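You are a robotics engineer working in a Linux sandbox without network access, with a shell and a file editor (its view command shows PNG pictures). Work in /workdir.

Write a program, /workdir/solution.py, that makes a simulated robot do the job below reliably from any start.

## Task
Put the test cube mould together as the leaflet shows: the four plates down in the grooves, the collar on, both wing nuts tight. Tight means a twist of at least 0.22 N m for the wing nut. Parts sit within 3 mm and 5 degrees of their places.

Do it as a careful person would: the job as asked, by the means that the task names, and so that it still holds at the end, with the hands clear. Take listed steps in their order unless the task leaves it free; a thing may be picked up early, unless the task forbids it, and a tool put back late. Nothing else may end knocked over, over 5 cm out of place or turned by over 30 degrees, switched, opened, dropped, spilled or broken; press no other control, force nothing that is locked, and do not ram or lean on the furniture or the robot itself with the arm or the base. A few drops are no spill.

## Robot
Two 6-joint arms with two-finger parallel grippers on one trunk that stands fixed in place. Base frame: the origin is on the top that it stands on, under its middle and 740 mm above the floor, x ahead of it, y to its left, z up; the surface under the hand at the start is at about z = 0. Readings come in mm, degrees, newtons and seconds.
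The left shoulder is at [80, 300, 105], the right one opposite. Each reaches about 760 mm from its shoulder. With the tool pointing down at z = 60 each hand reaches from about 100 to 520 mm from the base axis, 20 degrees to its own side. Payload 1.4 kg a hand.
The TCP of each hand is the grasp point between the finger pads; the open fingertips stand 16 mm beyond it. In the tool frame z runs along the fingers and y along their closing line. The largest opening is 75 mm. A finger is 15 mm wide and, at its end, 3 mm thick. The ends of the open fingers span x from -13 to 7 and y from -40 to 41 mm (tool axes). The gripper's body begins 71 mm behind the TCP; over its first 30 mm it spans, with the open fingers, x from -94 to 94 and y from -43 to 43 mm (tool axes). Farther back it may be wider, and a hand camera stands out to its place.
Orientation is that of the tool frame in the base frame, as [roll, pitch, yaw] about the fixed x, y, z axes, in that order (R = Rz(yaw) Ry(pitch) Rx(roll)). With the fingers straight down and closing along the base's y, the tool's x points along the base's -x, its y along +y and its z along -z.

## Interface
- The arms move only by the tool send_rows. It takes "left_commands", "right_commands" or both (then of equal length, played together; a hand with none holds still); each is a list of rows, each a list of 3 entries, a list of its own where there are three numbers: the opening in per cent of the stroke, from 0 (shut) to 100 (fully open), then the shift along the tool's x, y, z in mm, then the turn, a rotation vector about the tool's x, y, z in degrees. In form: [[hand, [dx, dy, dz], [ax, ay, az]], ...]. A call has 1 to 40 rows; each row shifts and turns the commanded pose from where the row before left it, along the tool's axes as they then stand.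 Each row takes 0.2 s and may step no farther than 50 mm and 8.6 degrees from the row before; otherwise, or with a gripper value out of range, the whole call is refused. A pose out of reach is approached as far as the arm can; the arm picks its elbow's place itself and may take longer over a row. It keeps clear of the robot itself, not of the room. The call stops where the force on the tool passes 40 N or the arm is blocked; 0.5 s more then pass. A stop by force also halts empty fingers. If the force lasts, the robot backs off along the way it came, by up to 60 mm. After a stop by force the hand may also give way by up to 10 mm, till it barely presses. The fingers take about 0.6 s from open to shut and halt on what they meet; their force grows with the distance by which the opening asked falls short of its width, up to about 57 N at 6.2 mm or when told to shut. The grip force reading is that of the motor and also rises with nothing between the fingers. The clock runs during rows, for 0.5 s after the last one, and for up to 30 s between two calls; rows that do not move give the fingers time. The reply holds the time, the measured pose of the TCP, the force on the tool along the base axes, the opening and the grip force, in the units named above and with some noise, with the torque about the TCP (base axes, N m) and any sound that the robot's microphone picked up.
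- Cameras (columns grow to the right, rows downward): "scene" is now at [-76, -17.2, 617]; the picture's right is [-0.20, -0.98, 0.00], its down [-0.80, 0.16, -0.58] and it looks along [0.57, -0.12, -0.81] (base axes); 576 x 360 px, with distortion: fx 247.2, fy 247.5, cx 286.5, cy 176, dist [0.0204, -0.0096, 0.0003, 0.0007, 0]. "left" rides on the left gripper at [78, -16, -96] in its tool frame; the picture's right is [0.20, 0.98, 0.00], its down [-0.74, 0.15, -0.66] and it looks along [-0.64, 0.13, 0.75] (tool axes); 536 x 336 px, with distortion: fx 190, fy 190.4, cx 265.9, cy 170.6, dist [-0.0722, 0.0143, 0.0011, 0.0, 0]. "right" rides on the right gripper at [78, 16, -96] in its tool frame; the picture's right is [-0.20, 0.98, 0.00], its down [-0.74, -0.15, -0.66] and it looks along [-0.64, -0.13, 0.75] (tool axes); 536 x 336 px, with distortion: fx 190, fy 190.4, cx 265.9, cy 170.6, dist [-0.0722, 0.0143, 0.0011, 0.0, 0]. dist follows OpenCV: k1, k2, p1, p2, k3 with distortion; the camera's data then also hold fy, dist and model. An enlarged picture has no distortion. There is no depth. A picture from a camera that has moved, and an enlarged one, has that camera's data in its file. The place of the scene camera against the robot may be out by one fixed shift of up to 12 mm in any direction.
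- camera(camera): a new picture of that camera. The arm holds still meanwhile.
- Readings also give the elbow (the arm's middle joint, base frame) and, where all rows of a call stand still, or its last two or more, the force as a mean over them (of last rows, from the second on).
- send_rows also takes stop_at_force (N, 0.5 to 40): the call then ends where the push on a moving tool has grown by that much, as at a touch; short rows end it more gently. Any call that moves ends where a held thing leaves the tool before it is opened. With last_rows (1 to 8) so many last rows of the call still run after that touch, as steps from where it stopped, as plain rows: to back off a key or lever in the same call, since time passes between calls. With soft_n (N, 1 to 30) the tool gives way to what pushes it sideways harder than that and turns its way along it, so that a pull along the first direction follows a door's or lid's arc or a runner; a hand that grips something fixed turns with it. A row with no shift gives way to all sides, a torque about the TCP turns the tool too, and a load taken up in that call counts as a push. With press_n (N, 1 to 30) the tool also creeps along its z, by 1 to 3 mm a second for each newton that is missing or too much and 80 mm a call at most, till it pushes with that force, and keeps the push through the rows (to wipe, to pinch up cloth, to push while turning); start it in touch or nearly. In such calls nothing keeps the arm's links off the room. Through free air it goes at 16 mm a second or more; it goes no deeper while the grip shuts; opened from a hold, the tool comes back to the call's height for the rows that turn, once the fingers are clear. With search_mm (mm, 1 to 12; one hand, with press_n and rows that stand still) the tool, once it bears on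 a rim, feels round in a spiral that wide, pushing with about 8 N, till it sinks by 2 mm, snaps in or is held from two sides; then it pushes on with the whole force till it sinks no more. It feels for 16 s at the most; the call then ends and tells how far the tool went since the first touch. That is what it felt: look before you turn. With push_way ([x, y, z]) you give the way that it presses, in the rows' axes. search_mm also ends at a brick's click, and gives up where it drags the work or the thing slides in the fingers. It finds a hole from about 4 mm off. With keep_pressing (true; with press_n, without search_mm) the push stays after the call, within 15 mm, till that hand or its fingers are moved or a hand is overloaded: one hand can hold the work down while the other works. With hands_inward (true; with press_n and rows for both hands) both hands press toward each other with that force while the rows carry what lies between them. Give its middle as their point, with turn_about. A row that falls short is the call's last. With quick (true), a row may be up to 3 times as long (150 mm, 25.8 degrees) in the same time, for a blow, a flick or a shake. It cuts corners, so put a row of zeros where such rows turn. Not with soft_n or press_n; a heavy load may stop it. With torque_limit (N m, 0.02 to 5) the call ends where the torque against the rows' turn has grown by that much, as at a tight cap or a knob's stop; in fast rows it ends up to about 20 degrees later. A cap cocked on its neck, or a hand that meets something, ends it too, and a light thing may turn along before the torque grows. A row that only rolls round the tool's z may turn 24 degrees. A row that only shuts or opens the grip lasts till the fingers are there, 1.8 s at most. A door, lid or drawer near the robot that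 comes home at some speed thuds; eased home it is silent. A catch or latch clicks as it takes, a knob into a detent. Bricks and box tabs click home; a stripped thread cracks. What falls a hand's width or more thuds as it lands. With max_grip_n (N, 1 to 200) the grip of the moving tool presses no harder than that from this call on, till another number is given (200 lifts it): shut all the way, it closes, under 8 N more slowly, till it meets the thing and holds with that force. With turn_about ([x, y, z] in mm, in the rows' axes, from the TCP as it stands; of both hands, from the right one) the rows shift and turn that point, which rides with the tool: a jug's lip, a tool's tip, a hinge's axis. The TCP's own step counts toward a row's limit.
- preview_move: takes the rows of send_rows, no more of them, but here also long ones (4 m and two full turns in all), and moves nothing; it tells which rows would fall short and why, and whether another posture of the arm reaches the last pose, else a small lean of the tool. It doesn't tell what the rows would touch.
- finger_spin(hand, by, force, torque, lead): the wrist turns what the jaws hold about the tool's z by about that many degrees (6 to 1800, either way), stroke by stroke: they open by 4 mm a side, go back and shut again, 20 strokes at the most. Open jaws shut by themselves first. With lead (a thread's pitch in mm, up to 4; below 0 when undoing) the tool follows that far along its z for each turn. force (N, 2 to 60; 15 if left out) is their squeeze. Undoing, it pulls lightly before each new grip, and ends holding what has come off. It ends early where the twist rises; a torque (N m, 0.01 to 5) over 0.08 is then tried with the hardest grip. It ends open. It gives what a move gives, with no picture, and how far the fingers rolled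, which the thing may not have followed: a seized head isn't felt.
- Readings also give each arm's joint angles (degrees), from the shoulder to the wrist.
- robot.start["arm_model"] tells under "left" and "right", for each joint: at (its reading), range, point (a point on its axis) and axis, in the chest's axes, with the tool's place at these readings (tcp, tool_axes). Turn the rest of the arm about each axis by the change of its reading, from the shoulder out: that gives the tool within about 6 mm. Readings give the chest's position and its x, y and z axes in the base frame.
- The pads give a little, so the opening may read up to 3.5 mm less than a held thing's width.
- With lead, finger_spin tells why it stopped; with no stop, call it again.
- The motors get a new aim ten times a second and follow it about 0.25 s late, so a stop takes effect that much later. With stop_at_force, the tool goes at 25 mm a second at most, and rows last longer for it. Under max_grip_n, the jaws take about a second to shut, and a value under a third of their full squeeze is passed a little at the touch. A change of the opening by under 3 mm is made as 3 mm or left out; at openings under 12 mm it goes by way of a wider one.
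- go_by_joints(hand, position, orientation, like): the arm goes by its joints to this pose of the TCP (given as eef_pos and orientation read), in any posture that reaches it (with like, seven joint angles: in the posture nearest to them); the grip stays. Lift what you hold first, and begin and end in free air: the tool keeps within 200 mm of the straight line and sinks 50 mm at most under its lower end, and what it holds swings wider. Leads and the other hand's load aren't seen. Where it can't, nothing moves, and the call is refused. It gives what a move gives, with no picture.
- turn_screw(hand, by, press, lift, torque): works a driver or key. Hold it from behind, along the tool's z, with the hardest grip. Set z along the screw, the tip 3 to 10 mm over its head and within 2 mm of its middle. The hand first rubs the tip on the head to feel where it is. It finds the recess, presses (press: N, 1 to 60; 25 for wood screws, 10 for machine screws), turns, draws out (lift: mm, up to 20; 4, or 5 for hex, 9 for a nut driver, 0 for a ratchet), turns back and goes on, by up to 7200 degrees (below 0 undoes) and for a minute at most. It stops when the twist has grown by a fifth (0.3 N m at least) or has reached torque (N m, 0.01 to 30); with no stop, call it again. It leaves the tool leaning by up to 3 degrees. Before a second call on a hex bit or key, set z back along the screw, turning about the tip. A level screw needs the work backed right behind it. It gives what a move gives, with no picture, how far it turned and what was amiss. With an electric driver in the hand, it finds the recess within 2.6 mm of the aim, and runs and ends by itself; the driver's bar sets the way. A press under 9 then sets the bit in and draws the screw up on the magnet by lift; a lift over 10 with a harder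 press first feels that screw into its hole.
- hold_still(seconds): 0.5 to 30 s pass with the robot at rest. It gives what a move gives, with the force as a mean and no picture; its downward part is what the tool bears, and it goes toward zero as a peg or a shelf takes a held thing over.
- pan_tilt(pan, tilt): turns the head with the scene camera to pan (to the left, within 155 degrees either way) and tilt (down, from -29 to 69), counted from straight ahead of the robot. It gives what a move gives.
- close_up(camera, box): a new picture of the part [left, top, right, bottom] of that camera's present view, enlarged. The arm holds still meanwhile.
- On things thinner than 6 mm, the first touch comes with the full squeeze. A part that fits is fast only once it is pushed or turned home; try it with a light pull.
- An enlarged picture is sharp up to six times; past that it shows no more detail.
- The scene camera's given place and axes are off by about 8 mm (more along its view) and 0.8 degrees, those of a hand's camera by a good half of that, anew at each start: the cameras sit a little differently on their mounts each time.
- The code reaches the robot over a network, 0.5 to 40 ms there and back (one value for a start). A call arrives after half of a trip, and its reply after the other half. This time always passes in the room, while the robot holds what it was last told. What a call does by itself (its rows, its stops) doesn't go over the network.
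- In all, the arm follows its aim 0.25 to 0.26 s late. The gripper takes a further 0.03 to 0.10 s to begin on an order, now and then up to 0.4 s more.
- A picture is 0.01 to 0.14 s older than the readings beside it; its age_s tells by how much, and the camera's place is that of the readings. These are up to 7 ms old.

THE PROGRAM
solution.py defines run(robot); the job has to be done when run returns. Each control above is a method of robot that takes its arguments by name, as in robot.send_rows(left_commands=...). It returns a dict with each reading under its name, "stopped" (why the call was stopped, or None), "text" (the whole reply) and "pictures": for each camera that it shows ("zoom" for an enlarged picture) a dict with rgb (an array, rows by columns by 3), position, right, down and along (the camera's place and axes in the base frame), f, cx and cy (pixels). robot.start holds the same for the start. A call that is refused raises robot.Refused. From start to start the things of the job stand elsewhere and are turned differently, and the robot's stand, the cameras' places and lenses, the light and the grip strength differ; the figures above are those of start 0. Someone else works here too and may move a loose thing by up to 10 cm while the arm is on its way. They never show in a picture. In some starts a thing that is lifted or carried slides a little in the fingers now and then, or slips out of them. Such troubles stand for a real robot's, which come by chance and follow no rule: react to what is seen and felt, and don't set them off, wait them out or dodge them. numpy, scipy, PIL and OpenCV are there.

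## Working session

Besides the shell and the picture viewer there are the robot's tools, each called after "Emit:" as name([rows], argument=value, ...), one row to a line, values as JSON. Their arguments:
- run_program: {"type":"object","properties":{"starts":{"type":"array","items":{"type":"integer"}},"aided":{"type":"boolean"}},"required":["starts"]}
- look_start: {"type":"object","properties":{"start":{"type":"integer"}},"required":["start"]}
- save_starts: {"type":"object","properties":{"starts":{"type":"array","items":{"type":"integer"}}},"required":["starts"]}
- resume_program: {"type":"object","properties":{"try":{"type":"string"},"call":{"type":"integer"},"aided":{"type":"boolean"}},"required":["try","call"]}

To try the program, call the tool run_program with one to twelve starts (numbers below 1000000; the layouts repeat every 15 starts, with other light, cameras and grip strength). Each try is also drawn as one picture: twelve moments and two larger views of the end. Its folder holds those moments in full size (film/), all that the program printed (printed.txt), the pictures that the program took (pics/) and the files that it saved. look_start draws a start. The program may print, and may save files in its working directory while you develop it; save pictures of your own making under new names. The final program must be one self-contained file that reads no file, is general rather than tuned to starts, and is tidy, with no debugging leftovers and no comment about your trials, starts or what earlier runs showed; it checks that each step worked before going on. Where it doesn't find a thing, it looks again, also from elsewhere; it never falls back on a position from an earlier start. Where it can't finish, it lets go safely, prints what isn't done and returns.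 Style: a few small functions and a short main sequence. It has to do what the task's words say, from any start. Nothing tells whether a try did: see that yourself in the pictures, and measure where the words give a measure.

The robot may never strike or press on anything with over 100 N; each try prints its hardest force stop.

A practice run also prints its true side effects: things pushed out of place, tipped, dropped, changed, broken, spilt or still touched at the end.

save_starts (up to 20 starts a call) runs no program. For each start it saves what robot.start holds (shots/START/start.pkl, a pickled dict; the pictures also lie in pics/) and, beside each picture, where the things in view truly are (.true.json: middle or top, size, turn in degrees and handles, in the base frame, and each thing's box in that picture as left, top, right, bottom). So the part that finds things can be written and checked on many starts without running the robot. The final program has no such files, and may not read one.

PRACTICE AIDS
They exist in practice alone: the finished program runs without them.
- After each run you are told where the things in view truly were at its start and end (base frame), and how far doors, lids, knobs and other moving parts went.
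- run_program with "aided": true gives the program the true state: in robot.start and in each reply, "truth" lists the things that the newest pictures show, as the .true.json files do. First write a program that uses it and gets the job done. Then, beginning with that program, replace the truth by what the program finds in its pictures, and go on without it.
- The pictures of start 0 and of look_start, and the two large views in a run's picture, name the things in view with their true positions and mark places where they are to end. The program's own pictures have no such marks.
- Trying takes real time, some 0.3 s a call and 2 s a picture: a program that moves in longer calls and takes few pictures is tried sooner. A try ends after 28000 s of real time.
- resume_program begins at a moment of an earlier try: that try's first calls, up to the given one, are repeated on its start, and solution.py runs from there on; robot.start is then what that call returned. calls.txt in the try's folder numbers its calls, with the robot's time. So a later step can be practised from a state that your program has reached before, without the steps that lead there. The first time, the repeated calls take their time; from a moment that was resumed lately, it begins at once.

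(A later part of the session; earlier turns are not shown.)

```bash
cd /workdir; ls; wc -l src/*; cat src/p1*; cat src/p2*
```

```text
build.sh
dev.py
exp
fits.sh
mont.py
pics
runs
shots
show.sh
solution.py
src
start0
tmp
   45 src/kin0.py
  113 src/p1_geometry.py
  140 src/p2_shapes.py
  196 src/p3_vision.py
  115 src/p4_things.py
  168 src/p5_arm.py
  133 src/p6_space.py
  206 src/p7_bench.py
  185 src/p8_handling.py
   42 src/p9_task.py
  155 src/shape0.py
 1498 total
"""Puts the test cube mould together: sides, cross plates, collar, wing nuts.

The hand cameras find every part by fitting its known shape to the edges in close-ups. Each
sighting also refines the arms' calibration. Lengths are in mm, angles in degrees, and poses
are 4 x 4 matrices in the base frame unless their name says otherwise.
"""
from functools import cached_property, lru_cache

import cv2
import numpy as np
from scipy.sparse.csgraph import dijkstra
from scipy.spatial import Delaunay
from scipy.spatial.transform import Rotation


class Trouble(Exception):
    """A step did not work out."""


# ---------------------------------------------------------------- geometry

def pose(position=(0, 0, 0), rotation=np.eye(3)):
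    T = np.eye(4)
    T[:3, :3], T[:3, 3] = rotation, position
    return T


def shift(x=0, y=0, z=0):
    return pose((x, y, z))


def turn(x=0, y=0, z=0):
    """The pose turned by a rotation vector."""
    return pose(rotation=cv2.Rodrigues(np.radians([x, y, z], dtype=float))[0])


def rotvec(T):
    return np.degrees(Rotation.from_matrix(T[:3, :3]).as_rotvec())


def apply(T, points):
    return np.asarray(points, float) @ np.swapaxes(T[..., :3, :3], -1, -2) + (T[..., None, :3, 3] if T.ndim > 2 else T[:3, 3])


def nudge(T, step, about):
    """T shifted by step[:3] and turned by step[3:] about a point."""
    return pose(about + step[:3]) @ turn(*step[3:]) @ pose(-about) @ T


def difference(A, B, about):
    """The step with which nudge takes B to A."""
    D = A @ inv(B)
    return np.r_[apply(D, about) - about, rotvec(D)]


def unit(v):
    return v / (norm(v, axis=-1, keepdims=True) + 1e-12)


inv, norm = np.linalg.inv, np.linalg.norm


# ---------------------------------------------------------------- kinematics

MIRROR = {'left': 1, 'right': -1}
LOW = np.array([-148., -88, 2, -88, 2, -118])
HIGH = np.array([173., 118, 175, 88, 178, 118])
JOINT_AXIS = (2, 1, 1, 1, 0, 2)
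JOINT_ZERO = np.array([0, 0, 90, 90, 90, 0])
JOINT_PLACE = ((0, 0, 0), (20, 0, 0), (0, 0, 264), (245, 0, 60), (0, 0, -73.9), (0, 0, 0))
TOOL = shift(-44, 0, -166.35) @ turn(y=180)


def joint_signs(hand):
    s = MIRROR[hand]
    return np.array([-s, 1, 1, 1, s, s])


def links(hand, q):
    """The frames of the six links and of the tool, for one posture or many."""
    angles = np.radians((q - JOINT_ZERO) * joint_signs(hand))
    frames = [shift(60, 300 * MIRROR[hand], 105)]
    for j, axis in enumerate(JOINT_AXIS):
        T = np.tile(pose(JOINT_PLACE[j]), q.shape[:-1] + (1, 1))
        a, b = (axis + 1) % 3, (axis + 2) % 3
        T[..., a, a] = T[..., b, b] = np.cos(angles[..., j])
        T[..., b, a], T[..., a, b] = np.sin(angles[..., j]), -np.sin(angles[..., j])
        frames.append(frames[-1] @ T)
    return frames[1:] + [frames[-1] @ TOOL]


def forward(hand, q):
    return links(hand, q)[-1]


def inverse(hand, T):
    """The posture for one tool pose or many; NaN where it is too far off."""
    W = shift(-60, -300 * MIRROR[hand], -105) @ T @ inv(TOOL)
    swing = np.arctan2(W[..., 1, 3], W[..., 0, 3])
    c, s = np.cos(swing)[..., None], np.sin(swing)[..., None]
    ahead, across = c * W[..., 0, :] + s * W[..., 1, :], c * W[..., 1, :] - s * W[..., 0, :]
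    pitch = np.arctan2(ahead[..., 2], W[..., 2, 2])
    r, z = ahead[..., 3] - 20 + 73.9 * np.sin(pitch), W[..., 2, 3] + 73.9 * np.cos(pitch)
    upper, fore = 264, np.hypot(245, 60)
    with np.errstate(invalid='ignore'):
        bend = np.arccos((r**2 + z**2 - upper**2 - fore**2) / (2 * upper * fore))
    shoulder = np.arctan2(r, z) - np.arctan2(fore * np.sin(bend), upper + fore * np.cos(bend))
    elbow = bend - np.arctan2(245, 60)
    roll, spin = -np.arcsin(np.clip(across[..., 2], -1, 1)), np.arctan2(across[..., 0], across[..., 1])
    angles = np.stack([swing, shoulder, elbow, pitch - shoulder - elbow, roll, spin], -1)
    return np.degrees(angles) * joint_signs(hand) + JOINT_ZERO


# ---------------------------------------------------------------- shapes

def arc(x, y, r, start=0, end=345, count=24):
    a = np.radians(np.linspace(start, end, count))
    return np.c_[x + r * np.cos(a), y + r * np.sin(a)]


def level(outline, z):
    return np.c_[outline, np.full(len(outline), float(z))]


def prism(outline, bottom, top, top_outline=None):
    return np.array([level(outline, bottom), level(outline if top_outline is None else top_outline, top)])


def rectangle(x0, x1, y0, y1):
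    return np.array([(x0, y0), (x1, y0), (x1, y1), (x0, y1)], float)


def block(x0, x1, y0, y1, z0, z1):
    return prism(rectangle(x0, x1, y0, y1), z0, z1)


def both(solids, axis=0):
    """The solids and their mirror images."""
    return solids + [s * np.where(np.arange(3) == axis, -1, 1) for s in solids]


class Shape:
    """A union of convex prisms, with points spread along its edges and along the rims of its holes."""

    def __init__(self, solids, rims=(), spacing=2.):
        self.solids, self.rims = list(solids), list(rims)
        planes, edges = [], []
        for lo, hi in solids:
            lo2, hi2, middle = np.roll(lo, -1, 0), np.roll(hi, -1, 0), (lo + hi).mean(0) / 2
            at = np.r_[(lo + lo2 + hi + hi2) / 4, [lo.mean(0), hi.mean(0)]]
            n = unit(np.r_[np.cross(hi2 - lo, hi - lo2), [np.cross(lo, lo2).sum(0), np.cross(hi, hi2).sum(0)]])
            n *= np.sign(((at - middle) * n).sum(1))[:, None]
            planes.append(np.c_[n, -(n * at).sum(1)])
            walls = n[:-2]
            edges += [(lo, lo2, walls, n[-2]), (hi, hi2, walls, n[-1]), (lo, hi, walls, np.roll(walls, 1, 0))]
        for rim in rims:
            up = unit(np.cross(rim, np.roll(rim, -1, 0)).sum(0))
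            edges.append((rim, np.roll(rim, -1, 0), up, up))
        self.first = np.cumsum([0] + [len(p) for p in planes[:-1]])
        self.planes = np.concatenate(planes).astype(np.float32)
        a, b, n1, n2 = np.concatenate([np.broadcast_arrays(*e) for e in edges], 1)
        counts = np.ceil(norm(b - a, axis=1) / spacing).astype(int)
        a, b, n1, n2 = (np.repeat(v, counts, 0) for v in (a, b, n1, n2))
        P = a + (b - a) * np.concatenate([(np.arange(c) + .5) / c for c in counts])[:, None]
        sharp = ((n1 * n2).sum(1) < .75) | (n1 == n2).all(1)
        flush = self.contains(P + .2 * (n1 - n2)) != self.contains(P + .2 * (n2 - n1))
        real = ~(sharp & flush) & ~self.contains(P + .2 * (n1 + n2))
        self.points, self.tangents = P[real], unit(b - a)[real]
        self.normals, self.sharp = np.array([n1[real], n2[real]]), sharp[real]
        self.corners = np.concatenate([s.reshape(-1, 3) for s in solids])
        self.middle = (self.corners.min(0) + self.corners.max(0)) / 2

    def heights(self, points):
        return np.float32(points) @ self.planes[:, :3].T + self.planes[:, 3]

    def contains(self, points):
        return (np.maximum.reduceat(self.heights(points), self.first, 1) < 0).any(1)

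    def hides(self, points, eye, margin=-.05):
        """Which of the points the shape, grown by margin, hides from the eye (all in its own frame)."""
        near, far = self.heights(points) - margin, self.heights(eye) - margin
        cross = near / (near - far + 1e-9)
        enter, leave = np.where(near > 0, np.where(far > 0, 2, cross), 0), np.where(far > 0, cross, 1)
        return (np.maximum.reduceat(enter, self.first, 1) < np.minimum.reduceat(leave, self.first, 1)).any(1)

    def visible(self, eye):
        """The indices of the edge points that show from the eye."""
        a, b = ((eye - self.points) * self.normals).sum(2) > 0
        k = np.flatnonzero((self.sharp & (a | b)) | (a != b))
        return k[~self.hides(self.points[k], eye)]


def joined(placed):
    """One shape out of (shape, pose) pairs."""
    return Shape([apply(T, s) for shape, T in placed for s in shape.solids],
                 [apply(T, r) for shape, T in placed for r in shape.rims])


FLOOR, WALL_TOP, COLLAR_TOP, STUD_TOP, PIN_TOP = 6, 56, 76, 87, 23
STUD_X, PIN_X, PIN_Y, GROOVES = 120, 103, 29.5, (-84, -28, 28, 84)


def base_shape():
    corners = ((1, 1), (-1, 1), (-1, -1), (1, -1))
    outline = np.concatenate([arc(129 * a, 47 * b, 8.6, 90 * k, 90 * k + 90, 5) for k, (a, b) in enumerate(corners)])
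    pins = both([prism(arc(PIN_X, PIN_Y, 2.7), FLOOR, PIN_TOP)], 1)
    return Shape([prism(outline, 1, FLOOR)] + both(pins + [prism(arc(STUD_X, 0, 3.7), FLOOR, STUD_TOP - .7)]))


def side_shape():
    """Stands along x with its grooves toward +y."""
    ends = [-94] + [x + d for x in GROOVES for d in (-3.3, 3.3)] + [94]
    lands = [block(a, b, 1.5, 4.5, .4, 49.8) for a, b in zip(ends[::2], ends[1::2])]
    eye = prism(np.r_[[(93.7, -9.5)], arc(PIN_X, 0, 9.5, -90, 90, 9), [(93.7, 9.5)]], .4, 7)
    return Shape([block(-94, 94, -4.5, 1.5, .4, 49.8)] + lands + both([eye]),
                 [level(arc(x, 0, 3.55), 7) for x in (-PIN_X, PIN_X)], 1.5)


def collar_shape():
    ear = prism(np.r_[[(94, -20.3)], arc(STUD_X, 0, 12.9, -68, 68, 9), [(94, 20.3)]], 12.8, 19.7)
    return Shape(both([block(-94, 94, 25, 33.8, .8, 19.7)], 1) + both([block(81.3, 94, -25, 25, .8, 19.7), ear]),
                 [level(arc(x, 0, 4.35), 19.7) for x in (-STUD_X, STUD_X)])


def nut_shape():
    """Stands on its hub with the wings along x."""
    wing = [(6.7, 1.7), (14.1, 4.7), (19.5, 13.5), (19.5, 20.6), (16, 23.7), (10.9, 22.6), (6.7, 11.5)]
    return Shape([prism(arc(0, 0, 8), 0, 10.7, arc(0, 0, 7.5))] + both([prism(wing, -1.3, 1.3)[..., [0, 2, 1]]]),
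                 [level(arc(0, 0, 5.2), 10.7), level(arc(0, 0, 5.2), 0)[::-1]], .8)


def finger_solids(opening):
    """Both fingers in the tool frame, in three sections from the tips back."""
    cuts = [level(rectangle(back, 7.1, opening / 2 + gap, opening / 2 + gap + thick), z) for z, back, gap, thick in
            ((16, -4.5, -.1, 3), (-10.9, -28.8, .75, 6.9), (-35, -50, 2.3, 15.2), (-66, -94, 3, 33))]
    return both([np.array(pair) for pair in zip(cuts, cuts[1:])], 1)


@lru_cache(None)
def hand_shape(opening):
    return Shape(finger_solids(opening) + [block(-94, 6, -50, 50, -100, -62)], spacing=99)


PLATE_SHAPE = Shape([block(-27.4, 27.4, -2.9, 2.9, .1, 49.9)], spacing=1)
RACK_SLOTS = [shift(x, 0, 4) @ turn(z=90) for x in (-66, -22, 22, 66)]
RACK_BODY = Shape([block(-82, 82, -30, 30, 0, 15)], spacing=99)
LEAFLET_SHAPE = Shape([prism([(-96, 0), (-95, 0), (55, 264), (54, 265)], -210, 210)[..., [2, 0, 1]]], spacing=8)
UPPER_ARM = Shape([block(-40, 40, -45, 45, -60, 290)], spacing=99)
FOREARM = Shape([block(-30, 290, -45, 45, -30, 100)], spacing=99)
TRUNK = Shape([prism(arc(0, 0, 55), 0, 70), prism(arc(0, 0, 28), 60, 640, arc(-130, 0, 28))]
              + both([block(20, 100, 195, 405, 0, 5), prism(arc(60, 300, 48), 0, 140)], 1), spacing=99)
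```

```bash
cd /workdir; cat src/p3*; cat src/p4*
```

```text
# ---------------------------------------------------------------- vision

class View:
    """An undistorted picture, its camera's pose, and the robot's (shape, pose) pairs, the camera's own hand first."""

    def __init__(self, picture, T, own=()):
        self.rgb, self.T, self.own = picture['rgb'], T, list(own)
        self.f, self.centre = picture['f'], np.array([picture['cx'], picture['cy']])
        self.size = np.array(self.rgb.shape[1::-1])
        log = np.log(cv2.GaussianBlur(np.float32(self.rgb), (0, 0), .7) + 15)
        self.tone = log @ np.float32([[.3, 1.2, -.9], [.4, 0, 1.8], [.3, -1.2, -.9]])  # light, warm, green

    def project(self, points):
        X = (points - self.T[:3, 3]) @ self.T[:3, :3]
        return X[..., :2] / np.maximum(X[..., 2:], 1) * self.f + self.centre

    def frames(self, pixels):
        return ((pixels > 3) & (pixels < self.size - 4)).all(-1)

    def sample(self, image, pixels, border=cv2.BORDER_REPLICATE):
        return cv2.remap(image, np.float32(pixels), None, cv2.INTER_LINEAR, borderMode=border)

    @cached_property
    def blind(self):
        return self.cover(self.own[:1], 14) | self.cover(self.own[1:], 3)

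    def cover(self, placed, grow=0):
        """The mask of the pixels that (shape, pose) pairs cover."""
        mask = np.zeros(self.rgb.shape[:2], np.uint8)
        for solid in (apply(T, s.reshape(-1, 3)) for shape, T in placed for s in shape.solids):
            ahead = solid[(solid - self.T[:3, 3]) @ self.T[:3, 2] > 5]
            if len(ahead) > 2:
                cv2.fillConvexPoly(mask, cv2.convexHull(np.int32(self.project(ahead).clip(-9e3, 9e3))), 1)
        return cv2.dilate(mask, np.ones((2 * grow + 1,) * 2, np.uint8)) > 0


def unhidden(points, eye, placed):
    shows = np.ones(len(points), bool)
    for shape, T in placed:
        shows[shows] = ~shape.hides(apply(inv(T), points[shows]), apply(inv(T), eye), .8)
    return shows


def seen_edges(view, shape, T, others):
    """The indices of the shape's edge points that show in the view."""
    k = shape.visible(apply(inv(T), view.T[:3, 3]))
    k = k[view.frames(view.project(apply(T, shape.points[k])))]
    return k[unhidden(apply(T, shape.points[k]), view.T[:3, 3], view.own + others)]


def edge_pixels(view, shape, T, k):
    """Edge points in space and in the picture, and the edges' normals in the picture."""
    points = apply(T, shape.points[k])
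    pixels = view.project(points)
    along = unit(view.project(points + .5 * shape.tangents[k] @ T[:3, :3].T) - pixels)
    return points, pixels, along[:, ::-1] * (1, -1)


def edge_offsets(view, pixels, normals, reach):
    """How far along each normal the likeliest edge of the picture lies, and how clear it is (0 to 1)."""
    steps = np.arange(-int(2 * reach) - 4, int(2 * reach) + 5)
    lines = pixels[:, None] + steps[:, None] * normals[:, None]
    along = normals[:, None, ::-1] * (1, -1)
    profile = np.mean([view.sample(view.tone, lines + a * along) for a in (-3, -1.5, 0, 1.5, 3)], 0)
    slope = norm(profile[:, 2:] - profile[:, :-2], axis=2)
    before, peak, after = slope[:, :-2], slope[:, 1:-1], slope[:, 2:]
    at = steps[2:-2] + np.clip((before - after) / (2 * (before - 2 * peak + after) - 1e-9), -.5, .5)
    clear = peak**2 / (peak**2 + .12**2) * ((peak >= before) & (peak > after))
    best = np.arange(len(pixels)), (clear * np.sqrt(peak) * np.exp(-.5 * (at / reach)**2)).argmax(1)
    return at[best], clear[best]


class Fit:
    """A shape's pose, moved from a start till its edges lie on those of the views.

    The pose is drawn toward guess, whose covariance is spread (a step as in nudge, about the
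    point about). score is the share of the edges that were found.
    """

    def __init__(self, views, shape, others, start, guess, spread, about, reaches=(8, 6, 4, 3, 2, 1.5, 1.5)):
        self.T, self.guess, self.score, self.surprise, prior = start, guess, 0., 0., inv(spread)
        for i, reach in enumerate(reaches):
            if i % 2 == 0:
                shown = [(v, k) for v in views for k in [seen_edges(v, shape, self.T, others)] if len(k) > 5]
            if not shown:
                return
            drift = difference(self.T, guess, about)
            J, offsets, clear = map(np.concatenate, zip(*(self.measure(v, shape, k, about + drift[:3], reach) for v, k in shown)))
            step = np.zeros(6)
            for scale in (reach, .6 * reach, .5 * reach):
                weights = clear / (1 + ((offsets - J @ step) / scale)**2)**2 / (5 * reach**2)
                self.information = J.T @ (J * weights[:, None])
                step = np.linalg.solve(self.information + prior, J.T @ (weights * offsets) - prior @ drift)
            self.T = nudge(self.T, step, about + drift[:3])
        self.drift = drift + step
        self.surprise = self.drift @ prior @ self.drift
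        self.score = float((clear * np.exp(-.5 * ((offsets - J @ step) / 1.3)**2)).mean())

    def measure(self, view, shape, k, about, reach):
        points, pixels, normals = edge_pixels(view, shape, self.T, k)
        X = (points - view.T[:3, 3]) @ view.T[:3, :3]
        gain = np.c_[normals, -(normals * X[:, :2]).sum(1) / X[:, 2]] * (view.f / X[:, 2:]) @ view.T[:3, :3].T
        return (np.c_[gain, np.radians(np.cross(points - about, gain))], *edge_offsets(view, pixels, normals, reach))


def edge_maps(view, blur):
    """How near each pixel is to an edge of the picture, for eight directions."""
    gx, gy = (cv2.Sobel(view.tone, cv2.CV_32F, *d, scale=.25) for d in ((1, 0), (0, 1)))
    xx, yy, xy = (cv2.GaussianBlur((a * b).sum(2), (0, 0), 1) for a, b in ((gx, gx), (gy, gy), (gx, gy)))
    power, angle = np.hypot(xx - yy, 2 * xy), np.arctan2(2 * xy, xx - yy)
    ways = (power / (power + .01) * np.maximum(np.cos(angle - k * np.pi / 4), 0)**2 for k in range(8))
    return np.array([cv2.GaussianBlur(cv2.dilate(w, np.ones((blur + 1,) * 2)), (0, 0), blur / 2) for w in ways])


def slide(view, shape, others, starts, reach, axes=np.eye(3)[:2], keep=4, blur=4):
    """Slides each start pose up to reach along two axes; gives those that then lie best on the picture's edges."""
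    maps, found = edge_maps(view, blur), []
    for T in starts:
        k = seen_edges(view, shape, T, others)
        if len(k) < 10:
            continue
        points, _, normals = edge_pixels(view, shape, T, k[::len(k) // 150 + 1])
        way = np.round(np.arctan2(normals[:, 1], normals[:, 0]) * 8 / np.pi).astype(int) % 8
        step = max(.7 * blur * norm(points.mean(0) - view.T[:3, 3]) / view.f, reach / 20)
        ticks = np.arange(-int(reach / step), int(reach / step) + 1) * step
        shifts = np.stack(np.meshgrid(ticks, ticks), -1).reshape(-1, 2) @ axes
        pixels = view.project(points + shifts[:, None])
        u, v = np.clip(np.round(pixels), 0, view.size - 1).astype(int).transpose(2, 0, 1)
        scores = np.where(view.frames(pixels), maps[way, v, u], .15).mean(1)
        found.append((scores.max(), pose(shifts[scores.argmax()]) @ T))
    return [T for _, T in sorted(found, key=lambda f: -f[0])[:keep]]


def colours(view, wood):
    """How much each pixel looks like each material (0 to 1), judged against the tone of the wood."""
    light, warm, green = np.moveaxis(view.tone - np.float32(wood), 2, 0)

    def ramp(value, zero, one):
        return np.clip((value - zero) / (one - zero), 0, 1)

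    grey = ramp(warm, -.15, -.4) * ramp(green, .4, .25)
    paper = ramp(np.abs(light - .4), .3, .15) * ramp(np.abs(warm + .37), .22, .12) * ramp(np.abs(green), .22, .14)
    return {'grey': grey, 'metal': grey * ramp(light, -.8, -.4), 'green': ramp(green, .25, .5),
            'brass': ramp(warm, .2, .45) * ramp(light, -.9, -.3),
            'paper': cv2.morphologyEx(paper, cv2.MORPH_CLOSE, np.ones((15, 15)))}


def wood_tone(view):
    """The tone of the bench top, or None where too little of it shows."""
    light, warm, green = np.moveaxis(view.tone, 2, 0)
    woody = (warm > .33) & (warm < .9) & (np.abs(green - .1) < .15) & (light > 4.4)
    return np.median(view.tone[woody], 0) if woody.mean() > .05 else None


def grid(xs, ys, zs):
    return np.stack(np.meshgrid(xs, ys, zs), -1).reshape(-1, 3).astype(float)


class Pattern:
    """How a part in one resting pose shows: points that have its colour, and points around that have not."""

    def __init__(self, colour, inside, outside, cell, rest=np.eye(4)):
        self.colour, self.cell, self.rest = colour, cell, rest
        self.marks = ((inside, 1 / len(inside)), (outside, -1.6 / len(outside)))
        self.pad = int(norm(outside[:, :2], axis=1).max() / cell) + 2
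        span = 180 if np.allclose(inside[:, :2].mean(0), 0, atol=.5) else 360
        self.yaws = np.arange(0, span, np.clip(np.degrees(1.2 / self.pad), 3, 15))

    @classmethod
    def of(cls, colour, shape, z, cell, gap, rest=np.eye(4)):
        """The pattern of the shape's outline from above, taken to lie at height z."""
        half = np.abs(apply(rest, shape.points)[:, :2]).max(0)
        points = grid(*(np.arange(-n, n + 1) * cell for n in (half + gap) // cell + 2), [z])
        below, eye = apply(inv(rest), points - (0, 0, 99)), apply(inv(rest), (0, 0, 1e5))
        solid, near, far = (shape.hides(below, eye, margin) for margin in (0, gap, gap + cell))
        inside, outside = points[solid], points[far & ~near]
        return cls(colour, inside[::len(inside) // 100 + 1], outside[::len(outside) // 100 + 1], cell, rest)

    def spot(self, view, image, centre, reach, least=.3):
        """Where on the bench, within reach of centre, the pattern shows: (score, pose) pairs."""
        count = int(reach / self.cell) + self.pad
        ticks = np.arange(-count, count + 1) * self.cell
        ground = np.stack(np.meshgrid(ticks + centre[0], ticks + centre[1], [0]), -1)[:, :, 0]
        image = np.float32(np.where(view.blind, 0, image - .15))
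        layers = [(points[points[:, 2] == z], view.sample(image * weight, view.project(ground + (0, 0, z)), cv2.BORDER_CONSTANT))
                  for points, weight in self.marks for z in np.unique(points[:, 2])]
        size = len(ticks) - 2 * self.pad
        best, best_yaw = np.full((size, size), -1, np.float32), np.zeros((size, size))
        for yaw in self.yaws:
            score = np.full((size, size), -.1, np.float32)
            for points, layer in layers:
                for u, v in np.round(apply(turn(z=yaw), points)[:, :2] / self.cell).astype(int) + self.pad:
                    score += layer[v:v + size, u:u + size]
            best_yaw[score > best], best = yaw, np.maximum(score, best)
        peaks = np.argwhere((best > least) & (best == cv2.dilate(best, np.ones((13, 13)))))
        return [(best[v, u], pose(ground[v + self.pad, u + self.pad]) @ turn(z=best_yaw[v, u]) @ self.rest) for v, u in peaks]
# ---------------------------------------------------------------- the things on the bench

TOUCH = np.array([1.5, 0, 12])  # the point between the pads that takes hold
HALF_TURN = turn(z=180)


class Grasp:
    """A hold at a point of a part, with the tool leaning about its closing line; T is the tool in the part's frame."""

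    def __init__(self, point, yaw, lean, width, room, cost=0., seats=True):
        self.T = pose(point) @ turn(z=yaw) @ turn(y=180 + lean) @ pose(-TOUCH)
        self.width, self.opening, self.cost, self.seats = width, min(width + room, 75), cost, seats


def grasps(point, yaw, leans, width, room, cost=0., seats=True):
    return [Grasp(point, yaw + flip, lean, width, room, cost + abs(lean) / 30, seats) for flip in (0, 180) for lean in leans]


class Kind:
    """What the parts of one sort have in common; count is how many have to be found, depth how far the fingers reach down them."""

    def __init__(self, name, count, shape, patterns, holds=(), depth=0, symmetric=True):
        self.name, self.count, self.shape, self.patterns = name, count, shape, patterns
        self.grasps, self.depth, self.symmetries = holds, depth, [np.eye(4), HALF_TURN][:1 + symmetric]


def slope(xs, zs):
    return grid(xs, [0], zs) @ np.array([(1, 0, 0), (0, 1, 0), (0, 150 / 265, 1)]) - (0, 96, 0)


def make_kinds():
    leans, lying = (0, -13, 13, -26, 26, -39), shift(0, 12, 8) @ turn(x=90)
    base, side, collar, nut = base_shape(), side_shape(), collar_shape(), nut_shape()
    rack = joined([(PLATE_SHAPE, T) for T in RACK_SLOTS])
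    along, across = np.linspace(-90, 90, 25), np.linspace(-24, 24, 7)
    page = (15, 90, 170, 250)
    return (
        Kind('base', 1, base, [Pattern.of('grey', base, FLOOR, 6, 8)]),
        Kind('side', 2, side, [Pattern('metal', grid(along, [-1.5, 1.5], [50]), grid(along, [-12, 12], [50]), 3)],
             grasps((0, 0, 30), 0, leans, 9, 22), 25, False),
        Kind('rack', 1, rack, [Pattern('brass', grid([-66, -22, 22, 66], across, [36, 52]),
                                       np.r_[grid(along, [-50, 50], [44]), grid([-100, 100], across, [44])], 3)]),
        Kind('plate', 0, PLATE_SHAPE, [Pattern('brass', grid(across, [0], [10, 30, 48]), grid([-38, 38], [0], [10, 30, 48]), 3)],
             grasps((0, 0, 38), 0, leans, 6, 18), 17),
        Kind('collar', 1, collar, [Pattern.of('green', collar, 18, 4, 8)],
             grasps((0, 0, 8), 0, leans, 68, 7)
             + [g for y in (-29.5, 29.5) for g in grasps((0, y, 8), 0, leans, 9, 22, 2, False)], 17),
        Kind('nut', 2, nut, [Pattern.of('metal', nut, 8, 2.5, 5, lying), Pattern.of('metal', nut, 12, 2.5, 5)],
             grasps((0, 0, 17), 90, (0, 25, -25, 50, -64, 70, -77, 90, -90), 39, 18), 14),
        Kind('leaflet', 1, LEAFLET_SHAPE, [Pattern('paper', slope(np.linspace(-195, 195, 14), page),
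             np.r_[slope(np.linspace(-195, 195, 10), (-30, 290)), slope((-235, 235), page)], 10)]))


BASE, SIDE, RACK, PLATE, COLLAR, NUT, LEAFLET = KINDS = make_kinds()


class Thing:
    def __init__(self, kind, T=None):
        self.kind, self.shape, self.T = kind, kind.shape, T
        self.sure, self.evidence = True, 0  # whether it is known which way round it stands, and how surely

    @property
    def middle(self):
        return apply(self.T, self.shape.middle)

    def adjust(self, step):
        self.T = nudge(self.T, step, self.middle)


def resting(across, yaw):
    """The uncertainties of the pose of a thing that rests on the bench."""
    return across, across, .3, .2, .2, yaw


class Estimate:
    """A Kalman filter over the calibrations of the arms and the poses of the things."""
    UNMODELLED = np.diag(np.square([.25, .25, .4, .12, .12, .06]))

    def __init__(self):
        self.spread, self.slots, self.postures = np.zeros((0, 0)), {}, {}

    def reset(self, member, sigmas):
        if member not in self.slots:
            self.slots[member] = len(self.spread) + np.arange(len(sigmas))
            self.spread = np.pad(self.spread, (0, len(sigmas)))
        k = self.slots[member]
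        self.spread[k] = self.spread[:, k] = 0
        self.spread[k, k] = np.square(sigmas)

    def fade(self, arm):
        """Forgets the arm's local offsets as far as it has moved since it last looked."""
        q, k = arm.posture(), self.slots[arm][12:]
        kept = np.exp(-np.square((q - self.postures.get(arm, q)) / 45).sum())
        self.postures[arm] = q
        arm.calibration[12:] *= kept
        self.spread[k] *= kept
        self.spread[:, k] *= kept
        self.spread[k, k] += (1 - kept**2) * arm.LOCAL**2

    def expect(self, arm, thing):
        """How the pose in which the arm's camera sees the thing depends on the state, and its covariance."""
        H, eye = np.zeros((6, len(self.spread))), arm.eye()
        H[:, self.slots[thing]] = np.eye(6)
        for k, change in zip(self.slots[arm], .01 * np.eye(len(arm.calibration))):
            H[:, k] = difference(eye, arm.eye(change), thing.middle) / .01
        return H, H @ self.spread @ H.T + self.UNMODELLED

    def absorb(self, arm, thing, fit):
        H, S = self.expect(arm, thing)
        gain = self.spread @ H.T @ inv(S)
        self.spread -= gain @ (S - inv(inv(S) + fit.information)) @ gain.T
        for member, k in self.slots.items():
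            member.adjust(gain[k] @ fit.drift)
```

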